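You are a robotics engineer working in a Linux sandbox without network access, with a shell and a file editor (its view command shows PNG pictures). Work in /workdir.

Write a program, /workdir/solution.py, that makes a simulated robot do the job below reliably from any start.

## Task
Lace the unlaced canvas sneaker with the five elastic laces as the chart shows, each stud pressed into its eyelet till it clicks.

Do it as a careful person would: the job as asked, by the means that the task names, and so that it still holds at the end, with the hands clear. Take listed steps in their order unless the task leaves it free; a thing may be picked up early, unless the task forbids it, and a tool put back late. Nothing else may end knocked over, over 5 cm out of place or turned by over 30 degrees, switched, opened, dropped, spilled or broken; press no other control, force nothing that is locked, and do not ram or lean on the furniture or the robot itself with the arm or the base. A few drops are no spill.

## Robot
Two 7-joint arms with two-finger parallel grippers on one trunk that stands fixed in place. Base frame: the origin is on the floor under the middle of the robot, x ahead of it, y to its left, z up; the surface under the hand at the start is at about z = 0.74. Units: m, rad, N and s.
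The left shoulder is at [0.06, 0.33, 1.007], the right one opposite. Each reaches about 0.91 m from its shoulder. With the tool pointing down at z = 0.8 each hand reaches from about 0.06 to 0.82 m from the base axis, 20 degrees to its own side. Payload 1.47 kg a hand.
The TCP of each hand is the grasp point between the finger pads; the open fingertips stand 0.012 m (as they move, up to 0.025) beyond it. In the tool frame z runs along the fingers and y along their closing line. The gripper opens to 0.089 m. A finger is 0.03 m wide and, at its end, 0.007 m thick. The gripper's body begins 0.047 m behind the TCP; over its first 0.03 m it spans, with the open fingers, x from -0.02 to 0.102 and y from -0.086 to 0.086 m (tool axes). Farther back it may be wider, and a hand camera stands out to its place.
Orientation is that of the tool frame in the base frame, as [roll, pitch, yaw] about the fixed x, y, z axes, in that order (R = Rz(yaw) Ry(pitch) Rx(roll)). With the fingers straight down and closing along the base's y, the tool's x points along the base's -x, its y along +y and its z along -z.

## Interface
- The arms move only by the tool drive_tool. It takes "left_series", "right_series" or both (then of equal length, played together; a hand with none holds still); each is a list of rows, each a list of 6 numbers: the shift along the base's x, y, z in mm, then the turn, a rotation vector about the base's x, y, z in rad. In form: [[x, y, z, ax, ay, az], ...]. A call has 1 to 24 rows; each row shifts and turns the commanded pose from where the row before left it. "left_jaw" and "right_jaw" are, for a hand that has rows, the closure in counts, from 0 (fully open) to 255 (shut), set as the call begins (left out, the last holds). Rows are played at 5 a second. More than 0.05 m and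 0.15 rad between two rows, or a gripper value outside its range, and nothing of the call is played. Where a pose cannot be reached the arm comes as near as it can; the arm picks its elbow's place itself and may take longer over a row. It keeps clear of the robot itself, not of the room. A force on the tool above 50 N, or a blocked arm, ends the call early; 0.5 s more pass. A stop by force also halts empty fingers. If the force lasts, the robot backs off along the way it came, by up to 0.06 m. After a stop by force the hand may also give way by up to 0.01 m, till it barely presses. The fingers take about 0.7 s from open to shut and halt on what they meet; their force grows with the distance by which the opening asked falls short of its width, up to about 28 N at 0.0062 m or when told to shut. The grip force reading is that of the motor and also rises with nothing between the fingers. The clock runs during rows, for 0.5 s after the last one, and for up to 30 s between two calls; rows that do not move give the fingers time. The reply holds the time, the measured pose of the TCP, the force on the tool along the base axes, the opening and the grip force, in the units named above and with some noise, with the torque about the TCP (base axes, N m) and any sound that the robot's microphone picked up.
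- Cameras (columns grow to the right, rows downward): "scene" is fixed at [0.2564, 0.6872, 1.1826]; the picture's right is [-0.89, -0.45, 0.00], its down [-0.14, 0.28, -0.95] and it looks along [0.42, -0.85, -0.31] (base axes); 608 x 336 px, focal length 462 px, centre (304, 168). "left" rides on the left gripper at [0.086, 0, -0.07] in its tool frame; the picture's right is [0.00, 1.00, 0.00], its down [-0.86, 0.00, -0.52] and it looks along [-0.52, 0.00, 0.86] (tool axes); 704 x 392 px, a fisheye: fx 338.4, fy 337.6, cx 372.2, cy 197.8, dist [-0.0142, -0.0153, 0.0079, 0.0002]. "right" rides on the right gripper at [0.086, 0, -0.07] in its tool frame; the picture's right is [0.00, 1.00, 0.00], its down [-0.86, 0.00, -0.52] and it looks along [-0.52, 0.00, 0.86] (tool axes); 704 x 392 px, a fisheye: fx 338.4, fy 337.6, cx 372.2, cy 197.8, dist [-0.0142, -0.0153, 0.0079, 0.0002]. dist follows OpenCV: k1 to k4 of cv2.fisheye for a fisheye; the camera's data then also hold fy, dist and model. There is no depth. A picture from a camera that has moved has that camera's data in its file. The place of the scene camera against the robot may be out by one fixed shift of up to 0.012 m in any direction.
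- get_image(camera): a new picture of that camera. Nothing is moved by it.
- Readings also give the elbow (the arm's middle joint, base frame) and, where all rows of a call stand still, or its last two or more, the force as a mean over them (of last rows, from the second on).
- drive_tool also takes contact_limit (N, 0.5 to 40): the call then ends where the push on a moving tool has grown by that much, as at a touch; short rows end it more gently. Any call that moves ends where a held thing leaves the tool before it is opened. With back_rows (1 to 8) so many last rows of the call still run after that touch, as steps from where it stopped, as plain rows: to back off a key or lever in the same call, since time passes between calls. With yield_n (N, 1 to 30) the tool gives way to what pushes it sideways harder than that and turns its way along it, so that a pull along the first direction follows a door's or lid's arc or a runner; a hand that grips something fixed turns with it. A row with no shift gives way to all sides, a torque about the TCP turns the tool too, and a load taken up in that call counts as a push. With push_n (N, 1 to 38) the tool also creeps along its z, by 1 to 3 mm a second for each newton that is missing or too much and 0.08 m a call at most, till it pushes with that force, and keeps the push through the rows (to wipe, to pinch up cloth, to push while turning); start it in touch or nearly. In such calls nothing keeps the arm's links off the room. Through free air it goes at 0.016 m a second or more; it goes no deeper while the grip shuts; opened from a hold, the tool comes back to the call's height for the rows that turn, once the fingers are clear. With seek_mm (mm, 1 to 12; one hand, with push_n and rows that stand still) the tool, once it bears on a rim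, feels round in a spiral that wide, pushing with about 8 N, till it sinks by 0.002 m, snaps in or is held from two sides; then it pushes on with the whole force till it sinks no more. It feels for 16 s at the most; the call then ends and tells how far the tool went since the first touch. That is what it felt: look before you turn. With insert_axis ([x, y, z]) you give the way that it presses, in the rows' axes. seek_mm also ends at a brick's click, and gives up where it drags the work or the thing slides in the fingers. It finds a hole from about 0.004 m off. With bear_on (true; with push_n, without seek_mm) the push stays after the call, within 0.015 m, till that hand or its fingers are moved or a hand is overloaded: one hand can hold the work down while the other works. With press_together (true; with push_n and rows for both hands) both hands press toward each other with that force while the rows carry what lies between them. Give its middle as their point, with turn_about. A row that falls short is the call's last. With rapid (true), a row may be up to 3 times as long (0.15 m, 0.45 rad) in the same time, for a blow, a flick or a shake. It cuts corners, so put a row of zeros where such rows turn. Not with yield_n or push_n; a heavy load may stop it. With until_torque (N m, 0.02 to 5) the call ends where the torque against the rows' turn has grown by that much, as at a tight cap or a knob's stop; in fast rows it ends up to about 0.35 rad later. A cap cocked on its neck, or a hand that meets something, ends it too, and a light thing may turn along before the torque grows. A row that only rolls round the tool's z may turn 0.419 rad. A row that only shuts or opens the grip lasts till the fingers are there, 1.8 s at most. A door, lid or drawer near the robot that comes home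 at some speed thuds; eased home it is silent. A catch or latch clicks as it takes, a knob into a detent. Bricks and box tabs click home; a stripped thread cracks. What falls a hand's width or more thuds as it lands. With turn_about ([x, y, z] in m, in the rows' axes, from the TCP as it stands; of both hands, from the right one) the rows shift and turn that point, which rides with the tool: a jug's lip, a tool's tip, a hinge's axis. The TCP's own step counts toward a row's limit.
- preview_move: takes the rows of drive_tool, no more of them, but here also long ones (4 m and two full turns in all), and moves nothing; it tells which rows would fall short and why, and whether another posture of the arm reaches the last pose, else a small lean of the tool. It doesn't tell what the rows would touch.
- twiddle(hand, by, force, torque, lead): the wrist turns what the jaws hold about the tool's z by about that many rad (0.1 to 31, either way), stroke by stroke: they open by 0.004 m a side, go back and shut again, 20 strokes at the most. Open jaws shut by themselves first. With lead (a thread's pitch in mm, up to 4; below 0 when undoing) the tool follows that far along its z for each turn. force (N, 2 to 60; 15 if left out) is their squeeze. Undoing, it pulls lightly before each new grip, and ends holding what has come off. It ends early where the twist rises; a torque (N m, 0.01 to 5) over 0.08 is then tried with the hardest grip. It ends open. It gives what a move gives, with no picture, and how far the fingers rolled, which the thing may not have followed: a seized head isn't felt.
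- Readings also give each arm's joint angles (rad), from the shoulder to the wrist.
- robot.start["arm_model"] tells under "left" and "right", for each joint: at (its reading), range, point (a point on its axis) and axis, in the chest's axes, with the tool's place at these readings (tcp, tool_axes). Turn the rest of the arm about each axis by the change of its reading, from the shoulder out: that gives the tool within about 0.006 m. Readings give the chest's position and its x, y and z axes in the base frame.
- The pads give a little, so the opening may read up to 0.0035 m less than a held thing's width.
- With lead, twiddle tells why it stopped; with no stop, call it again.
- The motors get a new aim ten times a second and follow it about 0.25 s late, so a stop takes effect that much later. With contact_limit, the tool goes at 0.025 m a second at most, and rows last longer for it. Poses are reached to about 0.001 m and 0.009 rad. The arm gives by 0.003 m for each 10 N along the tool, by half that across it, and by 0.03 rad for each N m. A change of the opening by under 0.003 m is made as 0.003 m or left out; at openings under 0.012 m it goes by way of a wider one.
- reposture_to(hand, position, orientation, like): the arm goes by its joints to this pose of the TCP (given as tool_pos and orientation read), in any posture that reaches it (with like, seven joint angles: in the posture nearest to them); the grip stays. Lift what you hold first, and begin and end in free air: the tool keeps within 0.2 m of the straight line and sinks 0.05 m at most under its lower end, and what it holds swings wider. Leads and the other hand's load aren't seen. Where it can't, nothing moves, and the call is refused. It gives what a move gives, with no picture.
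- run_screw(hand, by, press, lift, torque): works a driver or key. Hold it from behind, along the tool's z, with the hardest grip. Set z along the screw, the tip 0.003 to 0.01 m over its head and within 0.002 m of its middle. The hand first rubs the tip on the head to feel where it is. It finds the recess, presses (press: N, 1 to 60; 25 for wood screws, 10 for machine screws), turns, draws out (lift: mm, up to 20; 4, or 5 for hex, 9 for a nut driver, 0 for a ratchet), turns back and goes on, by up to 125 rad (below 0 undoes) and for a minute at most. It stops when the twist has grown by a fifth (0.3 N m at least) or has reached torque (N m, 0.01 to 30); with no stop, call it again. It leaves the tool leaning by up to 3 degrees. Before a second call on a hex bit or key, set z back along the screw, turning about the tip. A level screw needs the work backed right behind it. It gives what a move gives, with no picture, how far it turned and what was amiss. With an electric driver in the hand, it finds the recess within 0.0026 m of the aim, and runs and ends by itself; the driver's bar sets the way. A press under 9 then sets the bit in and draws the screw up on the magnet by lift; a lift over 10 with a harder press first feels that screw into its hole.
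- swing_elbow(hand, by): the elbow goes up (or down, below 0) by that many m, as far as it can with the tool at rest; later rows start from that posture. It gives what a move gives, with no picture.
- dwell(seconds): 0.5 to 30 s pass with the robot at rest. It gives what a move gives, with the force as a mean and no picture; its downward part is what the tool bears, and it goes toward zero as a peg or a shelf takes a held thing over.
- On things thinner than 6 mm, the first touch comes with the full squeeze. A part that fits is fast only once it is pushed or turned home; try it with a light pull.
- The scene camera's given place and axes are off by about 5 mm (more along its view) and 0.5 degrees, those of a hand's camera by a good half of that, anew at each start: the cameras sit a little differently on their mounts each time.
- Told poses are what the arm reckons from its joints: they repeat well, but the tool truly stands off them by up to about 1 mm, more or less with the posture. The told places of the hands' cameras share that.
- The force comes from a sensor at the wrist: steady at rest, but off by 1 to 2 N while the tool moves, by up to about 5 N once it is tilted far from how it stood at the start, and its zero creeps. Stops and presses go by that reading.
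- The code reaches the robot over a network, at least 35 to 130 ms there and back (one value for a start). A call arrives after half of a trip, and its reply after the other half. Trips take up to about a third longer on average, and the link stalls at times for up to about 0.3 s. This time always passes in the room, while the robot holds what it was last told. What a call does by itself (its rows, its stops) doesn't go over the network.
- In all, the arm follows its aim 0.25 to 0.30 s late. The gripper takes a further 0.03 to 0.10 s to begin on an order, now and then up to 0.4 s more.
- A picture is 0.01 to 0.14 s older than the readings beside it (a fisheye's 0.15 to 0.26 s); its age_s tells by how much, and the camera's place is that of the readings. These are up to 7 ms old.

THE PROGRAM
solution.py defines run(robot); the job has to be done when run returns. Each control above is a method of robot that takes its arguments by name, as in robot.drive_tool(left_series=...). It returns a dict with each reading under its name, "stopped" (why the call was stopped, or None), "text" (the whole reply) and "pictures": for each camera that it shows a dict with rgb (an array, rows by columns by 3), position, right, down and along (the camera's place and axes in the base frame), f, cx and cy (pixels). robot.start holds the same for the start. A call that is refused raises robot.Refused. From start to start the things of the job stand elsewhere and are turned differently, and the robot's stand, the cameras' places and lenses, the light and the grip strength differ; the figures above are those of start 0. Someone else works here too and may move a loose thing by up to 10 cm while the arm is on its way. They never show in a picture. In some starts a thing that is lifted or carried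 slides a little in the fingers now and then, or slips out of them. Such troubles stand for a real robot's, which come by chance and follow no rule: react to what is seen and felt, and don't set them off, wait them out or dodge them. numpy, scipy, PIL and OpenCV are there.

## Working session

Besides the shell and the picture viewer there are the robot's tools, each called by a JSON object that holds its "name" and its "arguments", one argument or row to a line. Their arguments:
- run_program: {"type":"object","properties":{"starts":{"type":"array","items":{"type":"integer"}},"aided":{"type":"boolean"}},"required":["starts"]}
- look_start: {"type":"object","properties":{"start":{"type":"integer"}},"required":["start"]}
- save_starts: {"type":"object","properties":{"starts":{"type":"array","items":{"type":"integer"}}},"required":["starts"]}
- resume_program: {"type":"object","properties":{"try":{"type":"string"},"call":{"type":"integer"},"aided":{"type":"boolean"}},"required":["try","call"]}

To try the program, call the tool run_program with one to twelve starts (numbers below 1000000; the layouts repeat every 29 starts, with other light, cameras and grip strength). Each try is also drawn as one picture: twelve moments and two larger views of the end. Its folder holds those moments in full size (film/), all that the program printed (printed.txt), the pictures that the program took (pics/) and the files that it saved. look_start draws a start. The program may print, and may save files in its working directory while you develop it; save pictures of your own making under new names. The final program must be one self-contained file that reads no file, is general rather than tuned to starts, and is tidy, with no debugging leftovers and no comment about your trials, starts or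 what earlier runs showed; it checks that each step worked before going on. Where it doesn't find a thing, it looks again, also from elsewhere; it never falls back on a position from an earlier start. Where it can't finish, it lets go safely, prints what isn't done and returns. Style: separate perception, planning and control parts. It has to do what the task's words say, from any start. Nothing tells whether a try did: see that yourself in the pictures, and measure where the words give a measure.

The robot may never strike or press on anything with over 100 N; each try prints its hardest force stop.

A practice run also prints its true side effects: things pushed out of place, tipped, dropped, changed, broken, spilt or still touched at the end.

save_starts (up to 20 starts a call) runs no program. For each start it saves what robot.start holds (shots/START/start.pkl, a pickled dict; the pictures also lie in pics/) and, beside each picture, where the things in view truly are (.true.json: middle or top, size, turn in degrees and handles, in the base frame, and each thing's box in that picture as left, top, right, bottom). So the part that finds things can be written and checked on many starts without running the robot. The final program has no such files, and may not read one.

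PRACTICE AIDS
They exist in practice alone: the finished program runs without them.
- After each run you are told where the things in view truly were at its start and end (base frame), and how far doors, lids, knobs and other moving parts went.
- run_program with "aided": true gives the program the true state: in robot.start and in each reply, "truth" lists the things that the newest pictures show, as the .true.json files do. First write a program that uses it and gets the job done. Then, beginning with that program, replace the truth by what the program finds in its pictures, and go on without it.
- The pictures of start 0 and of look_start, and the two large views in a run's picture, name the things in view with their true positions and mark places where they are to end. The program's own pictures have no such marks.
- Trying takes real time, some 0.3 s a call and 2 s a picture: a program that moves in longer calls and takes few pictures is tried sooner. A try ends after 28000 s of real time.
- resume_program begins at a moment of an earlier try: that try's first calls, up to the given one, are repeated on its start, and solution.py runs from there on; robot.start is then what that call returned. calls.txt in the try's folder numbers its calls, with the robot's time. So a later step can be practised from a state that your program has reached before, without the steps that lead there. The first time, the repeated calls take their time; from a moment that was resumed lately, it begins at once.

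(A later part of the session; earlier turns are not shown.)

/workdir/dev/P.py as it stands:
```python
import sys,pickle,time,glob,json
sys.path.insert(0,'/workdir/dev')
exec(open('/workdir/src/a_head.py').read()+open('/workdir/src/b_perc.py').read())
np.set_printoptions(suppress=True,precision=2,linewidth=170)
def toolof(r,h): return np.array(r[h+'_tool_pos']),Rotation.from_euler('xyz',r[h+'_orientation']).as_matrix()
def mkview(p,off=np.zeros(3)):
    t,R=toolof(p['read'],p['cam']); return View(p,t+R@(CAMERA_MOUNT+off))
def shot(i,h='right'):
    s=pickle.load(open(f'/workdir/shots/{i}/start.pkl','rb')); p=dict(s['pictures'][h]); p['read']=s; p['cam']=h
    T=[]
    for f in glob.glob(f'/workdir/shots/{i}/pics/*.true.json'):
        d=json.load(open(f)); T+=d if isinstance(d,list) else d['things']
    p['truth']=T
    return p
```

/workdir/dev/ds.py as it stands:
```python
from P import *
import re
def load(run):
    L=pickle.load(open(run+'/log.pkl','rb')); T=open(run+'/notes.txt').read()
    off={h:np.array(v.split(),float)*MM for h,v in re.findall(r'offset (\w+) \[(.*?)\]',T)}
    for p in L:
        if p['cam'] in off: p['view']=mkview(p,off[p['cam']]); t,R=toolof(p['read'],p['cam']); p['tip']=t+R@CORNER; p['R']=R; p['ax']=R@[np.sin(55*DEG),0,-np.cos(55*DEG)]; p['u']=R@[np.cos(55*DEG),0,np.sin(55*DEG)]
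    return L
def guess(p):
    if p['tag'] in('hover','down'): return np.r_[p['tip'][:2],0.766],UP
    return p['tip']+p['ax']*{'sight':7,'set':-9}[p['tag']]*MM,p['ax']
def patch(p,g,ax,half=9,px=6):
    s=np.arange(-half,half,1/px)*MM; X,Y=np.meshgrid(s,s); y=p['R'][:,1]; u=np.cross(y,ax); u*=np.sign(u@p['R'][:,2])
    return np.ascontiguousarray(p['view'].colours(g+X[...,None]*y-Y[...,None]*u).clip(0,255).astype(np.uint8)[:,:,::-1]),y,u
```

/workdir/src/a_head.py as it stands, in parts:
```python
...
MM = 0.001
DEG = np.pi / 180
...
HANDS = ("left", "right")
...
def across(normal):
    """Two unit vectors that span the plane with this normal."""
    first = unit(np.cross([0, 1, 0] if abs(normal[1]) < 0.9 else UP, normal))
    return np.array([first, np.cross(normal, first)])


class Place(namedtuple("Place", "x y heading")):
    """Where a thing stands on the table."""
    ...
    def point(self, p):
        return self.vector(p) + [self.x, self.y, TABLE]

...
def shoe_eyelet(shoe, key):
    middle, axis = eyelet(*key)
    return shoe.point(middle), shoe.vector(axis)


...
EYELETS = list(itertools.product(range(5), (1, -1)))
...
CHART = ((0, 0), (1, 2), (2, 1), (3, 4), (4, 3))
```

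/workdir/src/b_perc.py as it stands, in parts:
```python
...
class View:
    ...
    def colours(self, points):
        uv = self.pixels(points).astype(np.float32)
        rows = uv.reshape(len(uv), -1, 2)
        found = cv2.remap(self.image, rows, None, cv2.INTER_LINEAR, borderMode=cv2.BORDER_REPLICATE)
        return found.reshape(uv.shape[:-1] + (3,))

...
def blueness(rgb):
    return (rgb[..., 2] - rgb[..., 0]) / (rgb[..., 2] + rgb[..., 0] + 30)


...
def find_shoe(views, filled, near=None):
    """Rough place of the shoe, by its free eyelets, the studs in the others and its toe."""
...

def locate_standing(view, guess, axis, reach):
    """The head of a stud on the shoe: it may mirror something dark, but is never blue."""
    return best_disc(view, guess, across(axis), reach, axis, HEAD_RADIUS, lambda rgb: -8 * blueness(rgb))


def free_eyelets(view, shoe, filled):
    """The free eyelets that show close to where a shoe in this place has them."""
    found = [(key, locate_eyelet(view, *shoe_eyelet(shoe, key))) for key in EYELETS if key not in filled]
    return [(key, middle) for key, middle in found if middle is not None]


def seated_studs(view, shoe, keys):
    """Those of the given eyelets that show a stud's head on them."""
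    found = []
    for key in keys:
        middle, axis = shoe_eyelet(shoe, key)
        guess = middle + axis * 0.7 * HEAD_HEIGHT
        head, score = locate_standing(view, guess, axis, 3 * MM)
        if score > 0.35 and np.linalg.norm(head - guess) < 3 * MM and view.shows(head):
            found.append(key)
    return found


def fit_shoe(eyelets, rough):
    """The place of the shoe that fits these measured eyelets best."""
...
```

View /workdir/dev/z.png

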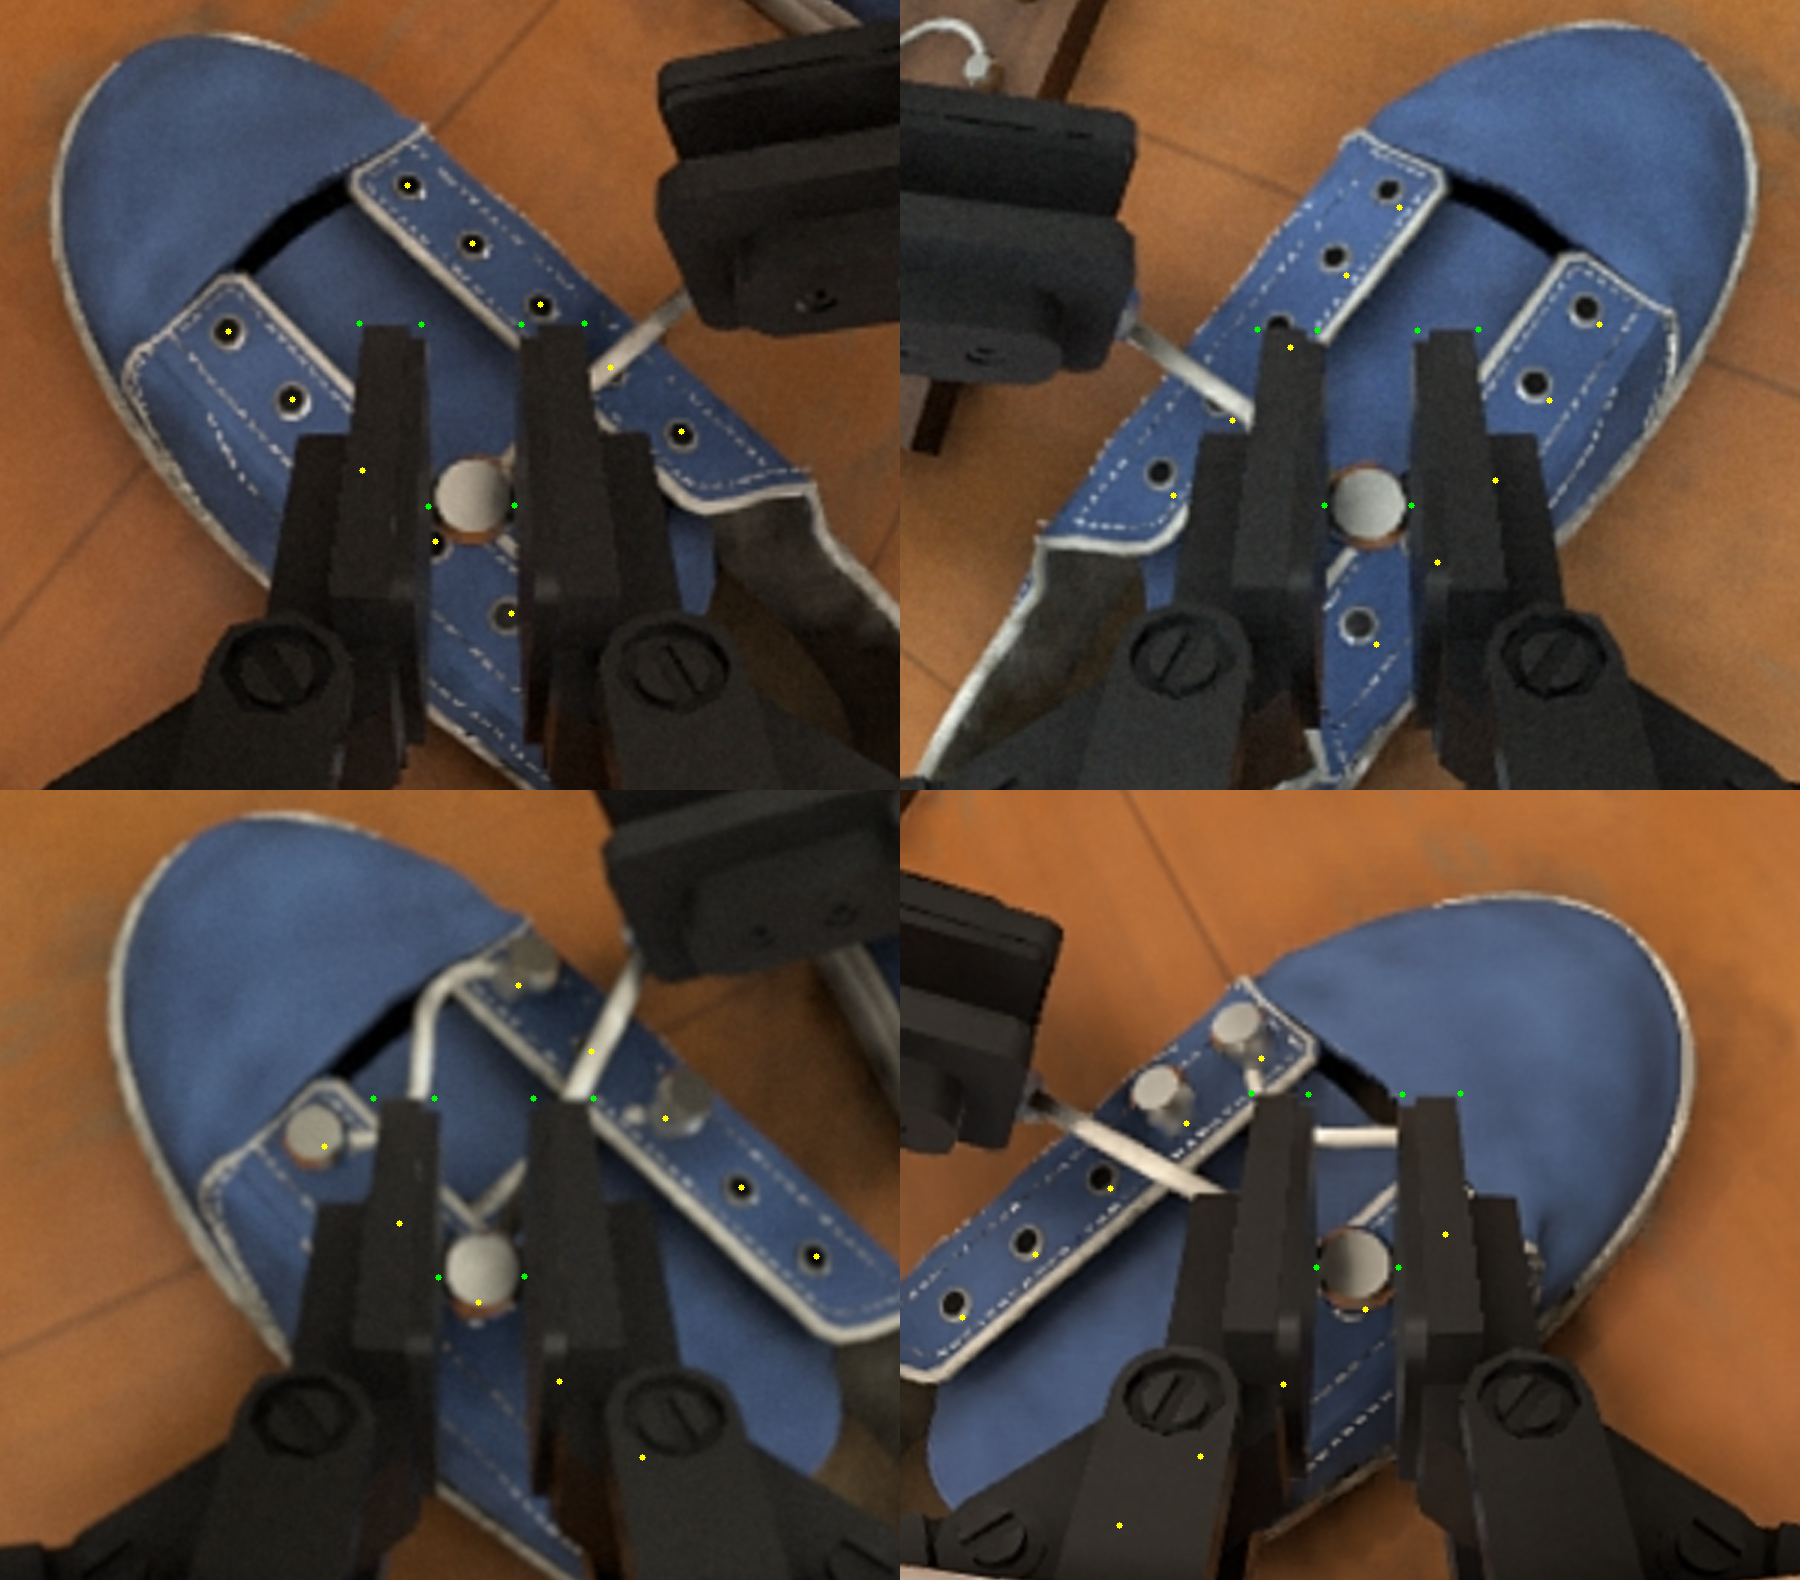

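```bash
cd /workdir/dev && cat > t3.py <<'E'
from ds import *
def align(view, shoe, filled, reach=8*MM):
    span = np.arange(-reach, reach + MM / 2, MM)
    shifts = np.array([(x, y, 0) for x in span for y in span])
    angles = np.arange(0, 360, 30) * DEG
    total = 0
    for key in EYELETS:
        if key in filled: continue
        middle, axis = shoe_eyelet(shoe, key)
        circle = np.c_[np.cos(angles), np.sin(angles)] @ across(axis)
        inside, outside = (blueness(view.colours((middle - axis*MM + shifts)[:, None] + r * MM * circle)) for r in (2.5, 5.7))
        total = total + np.clip(np.percentile(outside,25,axis=1) - np.percentile(inside,75,axis=1), 0, 0.12)
    x, y, _ = shifts[total.argmax()]
    return Place(shoe.x + x, shoe.y + y, shoe.heading)
for run in sorted(glob.glob('../runs/023*')):
    L=load(run); T=open(run+'/notes.txt').read().split('\n')
    filled=[]; n=0; rows=[]; D={'sight':[],'above':[]}; cnt={'sight':[],'above':[]}
    lace=-1
    for l in T:
        w=l.replace('(',' ').replace(')',' ').split()
        if len(w)>1 and w[1]=='gaps': lace+=1; filled=[(r,s) for rr in CHART[:lace] for r,s in zip(rr,(1,-1))]
        if len(w)>1 and w[1]=='shoe': shoe=Place(float(w[2]),float(w[3]),float(w[4])*DEG)
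        if len(w)>3 and w[1]=='pic' and w[3] in('sight','above') and w[4]=='right':
            i=int(w[2]); F=[]
            for j in (i-1,i):
                v=L[j]['view']; a=align(v,shoe,filled); e=free_eyelets(v,a,filled); cnt[w[3]].append(len(e))
                F.append(fit_shoe(e,a) if len(e)>1 else None)
            if F[0] and F[1]: D[w[3]].append((F[1].point(np.array([.02,0,0]))-F[0].point(np.array([.02,0,0])))[:2]/MM)
    print(run[-3:],*['%s %s sd %s'%(k,np.mean(v,0),np.std(v,0)) if v else k for k,v in D.items()],''.join(map(str,cnt['sight'])),''.join(map(str,cnt['above'])))
    S={h:[np.array(m.split(),float)[:2] for m in re.findall(r'standing %s \[(.*?)\]'%h,'\n'.join(T))] for h in HANDS}
    Tc={h:[np.array(m.split(),float)[:2] for m in re.findall(r'set %s \S+ \S+ \[(.*?)\]'%h,'\n'.join(T))] for h in HANDS}
    if S['left']: print('     set',*[np.mean(Tc[h],0) for h in HANDS],'standing',*[np.mean(S[h],0) for h in HANDS], re.findall(r'offset \w+ (\[.*?\])','\n'.join(T)))
E
python3 t3.py
```

```text
101 sight [-0.21  1.96] sd [0.12 0.37] above [-0.19  2.86] sd [0.02 0.23] 5566434422 4443231101
     set [-0.02 -0.14] [ 0.2 -0.5] standing [0.36 0.65] [-0.27 -0.52] ['[-1.89 0.57 3.73]', '[-0.71 -2.07 -0.79]']
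102 sight [0.16 1.89] sd [0.19 0.16] above [0.17 1.66] sd [0.57 0.21] 6446434422 4443232101
     set [-0.32  0.21] [-0.32 -0.2 ] standing [0.31 0.6 ] [-0.14 -0.1 ] ['[-5.45 0.69 3.03]', '[-0.41 0.28 0.65]']
103 sight [1.6  1.88] sd [0.11 0.28] above [1.31 1.83] sd [0.21 0.25] 6656424422 4433221101
     set [0.39 0.07] [-0.43 -0.35] standing [-0.04  0.32] [ 0.63 -0.12] ['[4.52 -0.76 2.14]', '[-3.67 0.79 1.43]']
104 sight [-0.26  3.27] sd [0.21 0.21] above [-0.34  3.06] sd [0.32 0.24] 6656566643434422 443322221100
     set [ 0.04 -0.08] [-0.04 -0.41] standing [0.39 0.48] [ 0.  -0.1] ['[2.88 1.04 -1.45]', '[-0.94 0.65 2.57]']
105 sight [0.24 2.18] sd [0.33 0.32] above [0.31 2.92] sd [0.26 0.52] 6556434422 4433222100
     set [0.03 0.14] [ 0.35 -0.47] standing [0.45 0.12] [-0.08 -0.04] ['[-3.13 1.05 4.25]', '[-1.16 1.61 4.51]']
106 sight [0.36 1.74] sd [0.26 0.29] above [0.35 2.35] sd [0.2 0.2] 5656434422 4433221101
     set [-0.26 -0.07] [-0.05 -0.52] standing [-0.04  0.67] [ 0.33 -0.1 ] ['[1.42 -0.35 4.18]', '[2.41 1.76 3.69]']
107 sight [0.66 1.61] sd [0.14 0.15] above [0.73 1.5 ] sd [0.28 0.16] 5656424422 4433221101
     set [-0.56  0.31] [-0.26 -0.27] standing [0.66 0.7 ] [-0.07 -0.49] ['[1.27 0.65 -0.19]', '[-1.71 -1.45 1.55]']
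108 sight [-0.72 -0.08] sd [0.27 0.16] above [-1.07 -0.63] sd [0.05 0.25] 6656434422 4433221100
     set [-0.08 -0.17] [-0.06 -0.19] standing [0.64 0.4 ] [-0.26 -0.24] ['[-0.08 0.74 0.13]', '[-5.36 -1.27 6.14]']
109 sight [-0.9   2.17] sd [0.18 0.27] above [0.01 1.74] sd [0.23 0.42] 6656424422 4433231101
     set [-0.18  0.23] [ 0.08 -0.65] standing [0.19 0.53] [0.34 0.1 ] ['[2.79 -1.43 -1.04]', '[-0.25 1.62 -5.00]']
110 sight [0.62 1.32] sd [0.11 0.09] above [0.43 1.24] sd [0.11 0.04] 5656424422 4433221100
     set [0.23 0.41] [ 0.12 -0.68] standing [-0.25  0.73] [0.22 0.26] ['[-2.47 0.15 5.86]', '[-0.48 0.81 0.07]']
111 sight [2.53 4.41] sd [0.17 0.14] above 56565656 
112 sight [-1.59  2.72] sd [0.12 0.14] above [-0.96  3.36] sd [0.32 0.47] 655642424242 443322232323
     set [-0.16  0.48] [ 0.63 -0.42] standing [0.44 0.44] [-0.2 -0.3] ['[-1.09 -1.78 0.17]', '[0.96 1.54 -3.90]']
```

```bash
cd /workdir && python3 - <<'E'
import glob,re,numpy as np
np.set_printoptions(precision=1,suppress=True,linewidth=200)
T='\n'.join(open(f).read() for f in sorted(glob.glob('runs/023*/notes.txt')))
W=[l.replace('[',' ').replace(']',' ').split() for l in T.split('\n')]
rows=[];cur=None
for w in W:
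    if len(w)>2 and w[1]=='touch': cur=[float(w[3]),float(w[4])]; rows.append(cur)
    if len(w)>2 and w[1]=='set': cur+= [float(w[3]),float(w[4]),float(w[-1])]
A=np.array([r[:2]+r[-3:] for r in rows]); print(len(A)); 
for q in (0,2,10,50,90,98,100): print(q,np.percentile(np.c_[A,A[:,0]-A[:,2]],q,axis=0))
print(A[:,4].sum())
print(A[np.argsort(A[:,0]-A[:,2])[:8]])
P=[];R=[]
for w in W:
    if len(w)>4 and w[1]=='press': P.append((float(w[3]),float(w[4])))
    if len(w)>2 and w[1]=='snap': R.append((len(P),P[0][0],P[0][1],P[-1][0],P[-1][1],float(w[2]))); P=[]
R=np.array(R)
for q in (0,2,10,50,90,98,100): print(q,np.percentile(R,q,axis=0))
print(R[R[:,5]==0])
E
sed -n 1,75p runs/023_start103/notes.txt
```

```text
104
0 [8.8 2.  3.5 6.6 0.  0.7]
2 [9.4 2.1 4.1 6.9 0.  1.5]
10 [10.   2.3  5.4  9.1  0.   1.7]
50 [10.8  2.7  8.6 10.7  0.   2.2]
90 [11.4  3.5  9.4 11.5  1.   5.1]
98 [11.6  4.1 10.  11.8  1.   6.3]
100 [11.8  4.4 10.1 11.9  1.   6.6]
12.0
[[10.7  3.  10.  11.6  0. ]
 [10.3  4.   9.  11.   0. ]
 [11.   2.7  9.5 11.8  0. ]
 [10.9  3.5  9.4 11.3  0. ]
 [ 9.9  4.1  8.4 10.7  0. ]
 [11.2  3.   9.6 11.4  0. ]
 [10.8  3.   9.1 11.1  0. ]
 [11.8  2.9 10.1 11.7  0. ]]
0 [ 2.  10.   1.1  9.2  8.6  0. ]
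2 [ 2.  10.2  1.3  9.4  8.7  0. ]
10 [ 2.  11.4  2.6  9.8  9.5  0. ]
50 [ 5.  14.9  3.9 10.6 13.8  1. ]
90 [ 8.2 16.2  5.3 11.5 17.5  1. ]
98 [10.  16.4  5.7 12.  21.5  1. ]
100 [10.  17.   5.8 12.2 23.   1. ]
[[ 2.  10.4  3.3 10.2  9.3  0. ]
 [ 2.  10.3  4.5 10.2 10.   0. ]
 [ 2.  10.8  5.7 10.8  9.7  0. ]
 [ 2.  11.1  5.2 10.7  8.7  0. ]
 [ 2.  11.8  5.8 11.6  8.8  0. ]
 [ 2.  11.2  4.8 10.9  9.   0. ]
 [ 2.  10.   3.4  9.8 10.2  0. ]
 [ 2.  10.7  4.8  9.8  9.3  0. ]
 [ 2.  11.3  5.2 11.2  9.7  0. ]
 [ 2.  11.5  5.1 11.3  8.7  0. ]
 [ 2.  10.8  4.  10.2  8.6  0. ]
 [ 2.  10.   4.5  9.2  9.8  0. ]
 [ 2.  10.2  4.1  9.9  9.6  0. ]]
  13.9    pic 0 calib left call 5
  13.9 offset left [4.52 -0.76 2.14] 0.82
  13.9    pic 1 calib right call 6
  13.9 offset right [-3.67 0.79 1.43] 0.85
  16.8    pic 2 survey left call 8
  16.8    pic 3 survey right call 9
  16.8 shoe (0.6580 -0.1300 -3.0) 0.98 holder (0.6140 0.0240 -6.0) 0.85
  16.8 pick room 12.00
  22.7    pic 4 holder left call 11
  22.7 rest left [-2.30 -1.20 0.00] 0.85 tip [-0.05 -0.36 106.26]
  27.2    pic 5 hover left call 13
  27.2 rest left [-1.90 -1.40 0.00] 0.95 tip [0.35 -0.46 22.16]
  27.2    pic 6 hover right call 14
  27.2 rest right [-0.40 -0.50 0.00] 0.92 tip [-0.16 0.49 21.74]
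  29.6    pic 7 down left call 16
  29.6 rest left [-0.20 -0.10 0.00] 0.96 tip [0.05 -0.36 -0.34]
  29.6    pic 8 down right call 17
  29.6 rest right [-0.30 -0.20 0.00] 0.93 tip [0.04 0.49 0.04]
  31.1 grip err [[-0.05 -0.25 0.35] [-0.20 0.05 -0.36]]
  32.7 gaps [0.0115 0.0115]
  39.7    pic 9 sight left call 23
  39.7    pic 10 sight right call 24
  39.7 shoe (0.6580 -0.1300 -3.0) 0.90 room 11.76
  42.8    pic 11 above left call 26
  42.8 fit left (0.6568 -0.1312 -3.2) 6 4 held -0.10 0.78 0.0115
  42.8    pic 12 above right call 27
  42.8 fit right (0.6583 -0.1297 -2.9) 6 4 held 0.70 0.60 0.0115
  49.1 touch left 10.68 2.85 [-0.11 0.36 -0.03]
  50.8 set left 9.89 7.13 [0.12 -0.25 0.01] 0
  52.5 set left 8.64 10.62 [0.80 -0.28 -0.10] 0
  58.9 touch right 11.18 3.01 [-0.32 0.15 0.07]
  60.4 set right 9.99 7.17 [-0.22 0.20 0.06] 0
  61.9 set right 9.23 11.03 [-0.66 -0.11 0.08] 0
  67.5    pic 13 set left call 43
  67.5 standing left [-0.02 0.99 -0.13] 0.72
  72.6 press left 15.63 4.43 [0.65 -0.14 0.00]
  74.2 press left 15.55 9.28 [0.36 -0.16 0.00]
  75.7 press left 15.08 12.83 [-0.06 -0.18 0.00]
  77.2 press left 14.25 15.11 [-1.65 0.11 0.00]
  78.6 press left 14.02 17.59 [-0.07 -0.07 0.00]
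  80.1    call 51 [heard: snap]
  80.1 press left 10.56 16.89 [-1.12 0.14 0.00]
  80.1 snap 1 None
  85.1    pic 14 set right call 55
  85.1 standing right [0.40 0.00 -0.06] 0.71
  90.5 press right 15.88 5.65 [0.21 -0.48 0.00]
  92.0 press right 15.64 9.57 [0.81 -0.57 0.00]
  93.5 press right 15.56 12.21 [0.02 -0.32 0.00]
  94.9 press right 14.74 15.53 [-1.13 -0.42 0.00]
  96.2 press right 14.29 17.84 [-1.19 -0.29 0.00]
  97.5 press right 14.12 19.15 [-1.27 -0.25 0.00]
  98.7    call 64 [heard: snap]
  98.7 press right 10.41 16.81 [-0.35 -0.30 0.00]
  98.7 snap 1 None
 110.2    pic 15 survey left call 72
 110.2    pic 16 survey right call 73
 110.2 shoe (0.6580 -0.1300 -3.0) 0.99 holder (0.6160 0.0240 -6.0) 0.86
 110.2 pick room 12.00
 115.7    pic 17 holder left call 75
 115.7 rest left [-4.00 -0.10 0.00] 0.83 tip [-0.44 -0.31 106.41]
 120.3    pic 18 hover left call 77
 120.3 rest left [-4.00 -1.00 0.00] 0.94 tip [0.16 -0.03 22.27]
 120.3    pic 19 hover right call 78
 120.3 rest right [-2.60 -0.50 0.00] 0.95 tip [-1.05 -0.06 22.10]
 122.6    pic 20 down left call 80
 122.6 rest left [-0.10 -0.20 0.00] 0.95 tip [-0.04 -0.43 -0.13]
 122.6    pic 21 down right call 81
 122.6 rest right [-0.20 -0.20 0.00] 0.93 tip [-0.55 -0.26 0.10]
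 122.6 grip err [[0.03 -0.06 0.26] [-0.13 0.00 -0.35]]
 124.5 gaps [0.0115 0.0111]
 131.3    pic 22 sight left call 86
 131.3    pic 23 sight right call 87
 131.3 shoe (0.6580 -0.1300 -3.0) 0.95 room 12.00
 134.5    pic 24 above left call 89
 134.5 fit left (0.6565 -0.1316 -3.1) 5 3 held -0.50 0.89 0.0115
```

```bash
cd /workdir && ls runs; grep -h -A2 " touch " runs/01[6-9]*/notes.txt runs/02[0-2]*/notes.txt | grep -E "touch|set " | awk '{printf "%s %s %s %s | ", $2,$3,$4,$5; if ($2=="touch") {} } $2=="set"{c++} c%2==0 && $2=="set"{print ""}' | head -70; grep -n -B3 -A25 "touch.* 10.7" runs/023_start103/notes.txt | head -70
```

```text
003_start0
004_start0
005_start28
006_start28
007_start28
008_start28
009_start22
010_start28
011_start28
012_start28
013_start28
014_start28
015_start28
016_start28
017_start57
018_start29
018_start32
018_start39
018_start42
018_start43
018_start47
018_start54
018_start56
019_start39
020_start39
020_start56
021_start39
021_start54
021_start56
022_start39
022_start54
022_start56
023_start101
023_start102
023_start103
023_start104
023_start105
023_start106
023_start107
023_start108
023_start109
023_start110
023_start111
023_start112
touch left 11.03 2.85 | set left 9.11 6.45 | set left 8.28 9.88 | 
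touch right 12.09 4.19 | set right 11.84 8.40 | set right 9.68 8.63 | 
touch left 11.22 3.72 | set left 11.16 8.64 | set left 11.20 12.82 | 
touch left 10.89 2.84 | set left 9.94 6.90 | set left 8.68 11.15 | 
touch right 11.17 2.41 | set right 10.00 7.15 | set right 8.67 10.43 | 
touch left 10.81 4.62 | set left 10.81 8.24 | set left 10.77 12.49 | 
touch left 9.86 3.62 | set left 8.26 6.16 | set left 5.24 8.78 | 
touch right 11.37 2.16 | set right 9.17 6.84 | set right 8.16 11.08 | 
touch left 9.93 2.90 | set left 9.22 7.26 | set left 8.60 11.12 | 
touch right 10.41 3.00 | set right 9.19 6.70 | set right 8.21 11.19 | 
touch left 9.73 3.32 | set left 8.90 6.30 | set left 7.38 11.06 | 
touch right 10.45 3.26 | set right 8.95 6.80 | set right 8.27 11.42 | 
touch left 9.47 2.71 | set left 7.71 6.36 | set left 6.71 10.57 | 
touch right 9.70 2.98 | set right 8.08 6.93 | set right 6.90 10.46 | 
touch left 10.61 3.00 | set left 9.63 7.25 | set left 8.47 11.47 | 
touch right 10.56 3.08 | set right 10.02 7.01 | set right 9.73 12.37 | 
touch left 9.96 2.73 | set left 8.96 6.33 | set left 7.35 10.87 | 
touch right 10.39 3.27 | set right 9.45 6.91 | set right 8.30 10.54 | 
touch left 10.45 3.16 | set left 9.22 7.72 | set left 8.56 11.10 | 
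touch right 10.54 2.95 | set right 9.17 6.74 | set right 7.80 10.63 | 
touch left 9.63 2.82 | set left 8.14 6.18 | touch right 10.74 3.07 | set right 9.51 6.78 | 
set right 8.24 10.50 | touch left 10.71 3.84 | set left 9.71 6.63 | 
set left 8.36 11.17 | touch right 11.09 3.31 | set right 10.52 7.78 | 
set right 9.41 10.54 | touch left 10.47 2.96 | set left 9.93 6.89 | 
set left 8.83 10.45 | touch right 10.17 3.18 | set right 9.69 6.90 | 
set right 7.91 10.69 | touch left 10.69 3.81 | set left 9.81 7.38 | 
set left 9.01 11.53 | touch right 10.89 3.76 | set right 10.50 7.88 | 
set right 9.33 11.09 | touch left 10.39 3.24 | set left 9.42 6.67 | 
set left 8.24 11.14 | touch right 10.71 3.99 | set right 10.06 7.40 | 
set right 9.12 12.00 | touch left 10.23 4.01 | set left 9.75 6.97 | 
set left 8.64 12.07 | touch right 10.26 3.70 | set right 9.38 7.68 | 
set right 8.35 12.26 | touch left 9.52 3.01 | set left 8.34 6.72 | 
set left 6.91 9.75 | touch right 10.64 4.65 | set right 10.30 8.13 | 
set right 9.17 11.62 | touch left 10.34 3.91 | set left 9.86 7.05 | 
set left 8.69 11.44 | touch right 11.62 5.58 | set right 11.64 8.58 | 
set right 11.59 12.92 | touch right 11.79 5.81 | set right 11.75 8.06 | 
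set right 11.70 12.93 | touch right 10.63 4.62 | set right 9.74 8.30 | 
set right 9.26 11.14 | touch left 10.01 2.95 | set left 8.66 6.46 | 
set left 7.22 9.97 | touch right 8.67 2.93 | set right 7.52 7.26 | 
touch left 9.86 3.05 | set left 9.28 6.71 | set left 7.93 10.70 | 
touch right 10.48 2.75 | set right 9.00 6.74 | touch left 10.18 3.97 | set left 9.87 8.26 | 
set left 8.84 10.40 | touch right 10.47 2.65 | set right 9.05 6.44 | 
set right 7.69 11.23 | touch left 10.18 4.44 | set left 9.93 8.15 | 
set left 9.18 11.06 | touch right 10.94 3.35 | set right 9.93 7.51 | 
set right 9.13 11.09 | touch left 10.21 4.31 | set left 9.85 8.06 | 
set left 9.01 11.56 | touch right 10.50 2.68 | set right 9.92 6.19 | 
set right 8.55 10.81 | touch left 10.31 5.02 | set left 9.31 7.20 | 
set left 8.40 10.20 | touch right 9.94 3.21 | set right 8.86 6.19 | 
set right 7.29 10.13 | touch left 10.58 3.22 | set left 9.56 7.71 | 
set left 8.76 10.67 | touch right 9.96 3.19 | set right 9.22 7.46 | 
set right 8.36 11.65 | touch left 10.58 2.43 | set left 8.73 6.22 | 
touch right 10.91 3.59 | set right 10.12 7.55 | set right 9.09 11.14 | 
touch left 12.03 4.70 | set left 12.08 7.02 | set left 12.01 12.15 | 
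touch left 11.90 4.41 | set left 11.96 8.22 | set left 11.88 12.40 | 
touch left 11.96 4.94 | set left 12.01 7.75 | set left 11.96 12.89 | 
touch left 12.06 4.99 | set left 12.08 7.57 | set left 11.88 12.50 | 
touch left 10.55 3.27 | set left 9.76 7.06 | set left 8.30 10.80 | 
touch right 10.34 2.92 | set right 8.98 7.62 | set right 8.09 11.83 | 
touch left 9.82 3.62 | set left 8.92 7.32 | set left 8.52 10.30 | 
touch right 9.61 3.79 | set right 8.29 6.65 | touch left 10.48 3.71 | set left 9.86 7.04 | 
set left 8.55 11.21 | touch right 10.57 3.58 | set right 9.71 6.93 | 
set right 9.16 12.31 | touch left 10.97 2.46 | set left 9.58 7.12 | 
set left 8.43 10.77 | touch right 10.52 2.49 | set right 9.62 6.63 | 
set right 8.35 10.53 | touch left 10.94 2.54 | set left 9.85 6.83 | 
set left 9.36 11.58 | touch right 10.67 3.18 | set right 9.45 6.50 | 
set right 8.15 10.66 | touch left 11.02 2.75 | set left 10.20 6.76 | 
set left 8.70 11.10 | touch right 10.89 2.69 | set right 9.75 7.37 | 
set right 8.73 10.13 | touch left 10.08 2.35 | set left 8.67 6.27 | 
set left 5.65 8.39 | touch right 10.74 2.67 | set right 9.79 6.50 | 
set right 9.18 11.30 | touch left 9.27 4.01 | set left 8.45 6.83 | 
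```

```bash
cd /workdir && grep -n -B32 -A18 "snap 0 None" runs/023_start103/notes.txt | grep -v pic | cut -c1-110 | head -130
```

```text
57- 110.2 shoe (0.6580 -0.1300 -3.0) 0.99 holder (0.6160 0.0240 -6.0) 0.86
60- 115.7 rest left [-4.00 -0.10 0.00] 0.83 tip [-0.44 -0.31 106.41]
62- 120.3 rest left [-4.00 -1.00 0.00] 0.94 tip [0.16 -0.03 22.27]
64- 120.3 rest right [-2.60 -0.50 0.00] 0.95 tip [-1.05 -0.06 22.10]
66- 122.6 rest left [-0.10 -0.20 0.00] 0.95 tip [-0.04 -0.43 -0.13]
68- 122.6 rest right [-0.20 -0.20 0.00] 0.93 tip [-0.55 -0.26 0.10]
69- 122.6 grip err [[0.03 -0.06 0.26] [-0.13 0.00 -0.35]]
70- 124.5 gaps [0.0115 0.0111]
73- 131.3 shoe (0.6580 -0.1300 -3.0) 0.95 room 12.00
75- 134.5 fit left (0.6565 -0.1316 -3.1) 5 3 held -0.50 0.89 0.0115
77- 134.5 fit right (0.6579 -0.1297 -3.2) 6 3 held 0.30 0.74 0.0111
78- 140.9 touch left 10.07 2.46 [0.08 -0.38 0.04]
79- 142.6 set left 8.11 6.81 [0.42 -0.06 -0.06] 0
80- 144.2    call 96 [heard: snap]
81- 144.2 set left 3.77 7.53 [0.39 0.55 -0.14] 1
82- 150.5 touch right 10.37 2.36 [-0.21 -0.17 0.01]
83- 151.9 set right 9.08 7.50 [-0.35 -0.42 -0.01] 0
84- 153.4 set right 8.13 10.31 [-0.76 -0.38 0.06] 0
86- 159.0 standing left [-0.20 0.20 0.01] 0.78
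87- 164.5 press left 10.80 5.68 [-0.60 0.67 0.00]
88- 166.0 press left 10.80 9.71 [-0.45 0.55 0.00]
89: 166.0 snap 0 None
91- 170.6 standing right [0.99 0.10 -0.13] 0.80
92- 175.9 press right 14.42 3.04 [-0.32 -0.60 0.00]
93- 177.6 press right 14.16 9.69 [0.41 -0.51 0.00]
94- 179.0 press right 13.88 11.74 [0.58 -0.59 0.00]
95- 180.5    call 120 [heard: snap]
96- 180.5 press right 10.53 12.80 [-1.49 -0.32 0.00]
97- 180.5 snap 1 None
100- 192.1 shoe (0.6580 -0.1300 -3.0) 0.99 holder (0.6140 0.0240 -6.0) 0.84
103- 197.6 rest left [-2.20 -0.10 0.00] 0.82 tip [-0.36 0.05 106.26]
105- 202.2 rest left [-2.00 -0.40 0.00] 0.94 tip [-0.44 0.15 21.96]
107- 202.2 rest right [-0.40 -0.20 0.00] 0.90 tip [0.59 -0.03 22.28]
109- 204.5 rest left [0.10 -0.10 0.00] 0.96 tip [-0.26 0.25 0.46]
111- 204.5 rest right [-0.10 -0.10 0.00] 0.94 tip [0.39 -0.23 -0.52]
112- 208.6 grip err [[-0.78 -0.84 0.00] [-0.11 0.03 0.56]]
113- 210.2 gaps [0.0115 0.0115]
116- 217.1 shoe (0.6580 -0.1300 -3.0) 0.96 room 12.00
118- 220.3 fit left (0.6563 -0.1315 -3.3) 4 2 held 0.30 0.93 0.0115
120- 220.3 fit right (0.6579 -0.1293 -3.2) 2 2 held -0.80 0.45 0.0115
121- 226.6 touch left 10.35 2.44 [0.05 -0.06 -0.00]
122- 228.3 set left 8.49 7.00 [0.47 0.15 -0.10] 0
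123- 229.9 set left 7.50 11.57 [0.27 0.17 -0.07] 0
124- 236.4 touch right 11.07 3.42 [0.12 -0.32 -0.07]
125- 237.9 set right 9.19 6.56 [-0.57 -0.71 -0.02] 0
126- 239.6    call 161 [heard: snap]
127- 239.6 set right 5.46 7.63 [-0.84 -0.85 0.00] 1
129- 244.9 standing left [0.49 0.00 -0.08] 0.72
130- 250.1 press left 14.85 3.34 [-0.01 0.12 0.00]
131- 251.7 press left 14.50 9.97 [0.99 -0.06 0.00]
132- 253.2 press left 14.37 11.99 [0.21 0.29 0.00]
133- 254.7    call 171 [heard: snap]
134- 254.7 press left 11.67 13.95 [-1.58 0.06 0.00]
135- 254.7 snap 1 None
137- 259.5 standing right [0.38 -0.69 -0.16] 0.79
138- 265.2 press right 11.10 5.20 [0.15 -0.41 0.00]
139- 266.6 press right 10.71 8.72 [0.56 -0.24 0.00]
140: 266.6 snap 0 None
143- 278.3 shoe (0.6580 -0.1300 -3.0) 0.99 holder (0.6140 0.0240 -6.0) 0.84
146- 284.1 rest left [-1.90 0.70 0.00] 0.83 tip [-0.35 0.70 106.26]
148- 288.7 rest left [-1.70 -0.40 0.00] 0.92 tip [-0.05 0.15 21.94]
150- 288.7 rest right [-0.10 0.10 0.00] 0.91 tip [-0.12 0.13 21.64]
152- 291.0 rest left [0.10 0.00 0.00] 0.95 tip [0.13 0.35 0.54]
154- 291.0 rest right [-0.40 -0.20 0.00] 0.95 tip [0.08 -0.47 0.04]
155- 291.0 grip err [[0.24 -0.03 -0.60] [0.30 0.27 0.37]]
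156- 292.9 gaps [0.0115 0.0115]
159- 299.7 shoe (0.6560 -0.1320 -3.0) 0.99 room 12.00
161- 302.9 fit left (0.6563 -0.1318 -2.9) 4 1 held 0.0000 0.95 0.0115
163- 302.9 fit right (0.6577 -0.1297 -2.8) 2 1 held -0.50 0.91 0.0115
164- 309.2 touch left 10.62 2.02 [0.13 -0.47 0.04]
165- 310.9 set left 8.54 7.51 [0.51 0.50 -0.15] 0
166- 312.4    call 211 [heard: snap]
167- 312.4 set left 5.41 9.07 [0.54 0.29 -0.13] 1
168- 318.7 touch right 11.25 2.48 [-0.24 -0.44 -0.03]
169- 320.2 set right 10.16 6.54 [-0.23 -0.38 -0.02] 0
170- 321.6 set right 8.67 11.50 [-0.40 -0.10 0.05] 0
172- 327.0 standing left [-0.20 0.00 0.03] 0.78
173- 332.6 press left 11.83 5.84 [-0.20 -0.29 0.00]
174- 334.0 press left 11.60 8.79 [0.32 -0.35 0.00]
175: 334.0 snap 0 None
177- 338.6 standing left [-0.40 0.30 0.03] 0.75
178- 344.1 press left 11.20 4.75 [0.13 -1.06 0.00]
179- 345.8 press left 10.92 9.04 [0.70 -0.91 0.00]
180: 345.8 snap 0 None
182- 350.4 standing right [0.09 -0.30 -0.06] 0.83
183- 355.5 press right 15.38 5.29 [0.36 0.42 0.00]
184- 356.9 press right 15.24 9.57 [-0.21 0.54 0.00]
185- 358.4 press right 15.04 12.43 [-0.14 0.28 0.00]
186- 359.9 press right 14.72 14.84 [-0.50 0.14 0.00]
187- 361.1 press right 14.21 17.47 [0.22 -0.09 0.00]
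188- 362.6    call 245 [heard: snap]
189- 362.6 press right 11.59 17.85 [-2.98 0.37 0.00]
190- 362.6 snap 1 None
193- 376.8 shoe (0.6580 -0.1300 -3.0) 0.99 holder (0.6140 0.0240 -6.0) 0.87
196- 382.8 rest left [-1.80 0.80 0.00] 0.81 tip [-0.32 0.06 106.56]
198- 387.4 rest left [-1.70 0.50 0.00] 0.93 tip [0.30 -0.04 22.36]
```

```bash
cd /workdir && cp -r src src_v2 && python3 - <<'E'
import re
def sub(f,a,b):
    s=open(f).read(); assert s.count(a)==1,(f,a,s.count(a)); open(f,'w').write(s.replace(a,b))
sub('src/b_perc.py','''def seated_studs(view, shoe, keys):''','''def align_shoe(view, rough, filled):
    """The rough place, shifted to where this camera shows the free eyelets: no two cameras quite agree."""
    shifts = np.array(list(itertools.product(*[np.arange(-8, 8.1) * MM] * 2, [0])))
    angles = np.arange(0, 360, 30) * DEG
    total = np.zeros(len(shifts))
    for key in set(EYELETS) - set(filled):
        middle, axis = shoe_eyelet(rough, key)
        circle = np.c_[np.cos(angles), np.sin(angles)] @ across(axis)
        hole, canvas = (blueness(view.colours((middle + shifts)[:, None] + r * MM * circle)) for r in (2.5, 5.7))
        total += np.clip(np.percentile(canvas, 25, axis=1) - np.percentile(hole, 75, axis=1), 0, 0.12)
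    x, y, _ = shifts[total.argmax()]
    return Place(rough.x + x, rough.y + y, rough.heading)


def seated_studs(view, shoe, keys):''')
E
cd dev && cat > t4.py <<'E'
from ds import *
for run in sorted(glob.glob('../runs/02[123]*')):
    L=load(run); T=open(run+'/notes.txt').read().split('\n')
    filled=[]; out=[]; lace=-1; own={}
    for l in T:
        w=l.replace('(',' ').replace(')',' ').split()
        if len(w)>1 and w[1]=='gaps': lace+=1; filled=[(r,s) for rr in CHART[:lace] for r,s in zip(rr,(1,-1))]
        if len(w)>1 and w[1]=='shoe': shoe=Place(float(w[2]),float(w[3]),float(w[4])*DEG)
        if len(w)>3 and w[1]=='pic' and w[3]=='sight':
            v=L[int(w[2])]['view']; e=free_eyelets(v,align_shoe(v,shoe,filled),filled); own[w[4]]=fit_shoe(e,shoe) if e else None; out.append(('  ' if w[4]=='left' else '')+str(len(e)))
        if len(w)>3 and w[1]=='pic' and w[3]=='above':
            v=L[int(w[2])]['view']; s=own[w[4]]; out.append('(%d+%d)'%(len(free_eyelets(v,s,filled)),len(seated_studs(v,s,filled))))
    print(run[8:],''.join(out))
    if any('final' in l for l in T):
        r=[]
        for p in L[-2:]:
            s,sc=find_shoe([p['view']],EYELETS,shoe); r.append((round(sc,2),len(seated_studs(p['view'],s,EYELETS)),len(free_eyelets(p['view'],align_shoe(p['view'],shoe,[]),[]))))
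        print('    final',r)
E
python3 t4.py
```

```text
021_start39   56(4+0)(4+0)  46(3+1)(3+2)  43(2+3)(2+2)  44(2+4)(1+6)
021_start54   65(4+0)(4+0)
021_start56   66(4+0)(4+0)  57(4+1)(3+2)  43(2+2)(3+2)
022_start39   55(4+0)(4+0)  46(3+1)(3+2)  42(2+3)(2+2)  44(2+5)(1+5)  22(0+6)(0+5)
    final [(0.75, 2, 0), (0.99, 8, 0)]
022_start54   56(4+0)(4+0)  46(3+1)(3+2)  42(2+3)(3+2)  44(1+5)(1+6)  22(0+7)(0+6)
    final [(0.76, 0, 0), (1.0, 10, 0)]
022_start56   64(4+0)(4+0)  56(4+1)(3+2)  42(2+2)(2+2)  44(1+5)(1+6)  22(0+7)(1+6)
    final [(0.74, 1, 0), (0.99, 10, 0)]
023_start101   55(4+0)(4+0)  66(4+1)(3+2)  43(2+3)(3+2)  44(1+5)(1+6)  22(0+7)(1+5)
    final [(0.8, 4, 0), (1.0, 9, 0)]
023_start102   64(4+0)(4+0)  46(4+1)(3+2)  43(2+3)(3+2)  44(2+5)(1+6)  22(0+6)(1+6)
    final [(0.74, 1, 0), (1.0, 10, 0)]
023_start103   66(4+0)(4+0)  56(3+1)(3+2)  42(2+3)(2+2)  44(1+5)(1+5)  22(0+7)(1+5)
    final [(0.76, 0, 0), (1.0, 10, 0)]
023_start104   66(4+0)(4+0)  56(3+1)  56(3+1)  66(3+1)(3+2)  43(2+3)(2+2)  43(2+3)(2+2)  44(1+5)(1+6)  22(0+6)(0+6)
    final [(0.72, 0, 0), (1.0, 10, 0)]
023_start105   65(4+0)(4+0)  56(3+1)(3+2)  43(2+2)(2+2)  44(2+4)(1+5)  22(0+6)(0+6)
    final [(0.71, 1, 0), (1.0, 10, 0)]
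023_start106   56(4+0)(4+0)  56(3+1)(3+2)  43(2+2)(2+2)  44(1+5)(1+6)  22(0+7)(1+6)
    final [(0.78, 0, 0), (1.0, 10, 0)]
023_start107   56(4+0)(4+0)  56(3+1)(3+2)  42(2+3)(2+1)  44(1+5)(1+6)  22(0+6)(1+6)
    final [(0.79, 0, 0), (1.0, 10, 0)]
023_start108   66(4+0)(4+0)  56(3+1)(3+2)  43(2+3)(2+2)  44(1+5)(1+6)  22(0+6)(0+6)
    final [(0.83, 0, 0), (1.0, 9, 0)]
023_start109   66(4+0)(4+0)  56(3+0)(3+2)  42(2+2)(3+2)  44(1+5)(1+5)  22(0+7)(1+5)
    final [(0.74, 1, 0), (1.0, 10, 0)]
023_start110   56(4+0)(4+0)  56(3+1)(3+2)  42(2+3)(2+2)  44(1+5)(1+6)  22(0+7)(0+6)
    final [(0.74, 0, 0), (1.0, 10, 0)]
023_start111   56  56  56  56
023_start112   65(4+0)(4+0)  56(3+0)(3+2)  42(2+2)(2+2)  42(2+1)(3+2)  42(2+2)(3+2)  42(2+1)(3+2)
```

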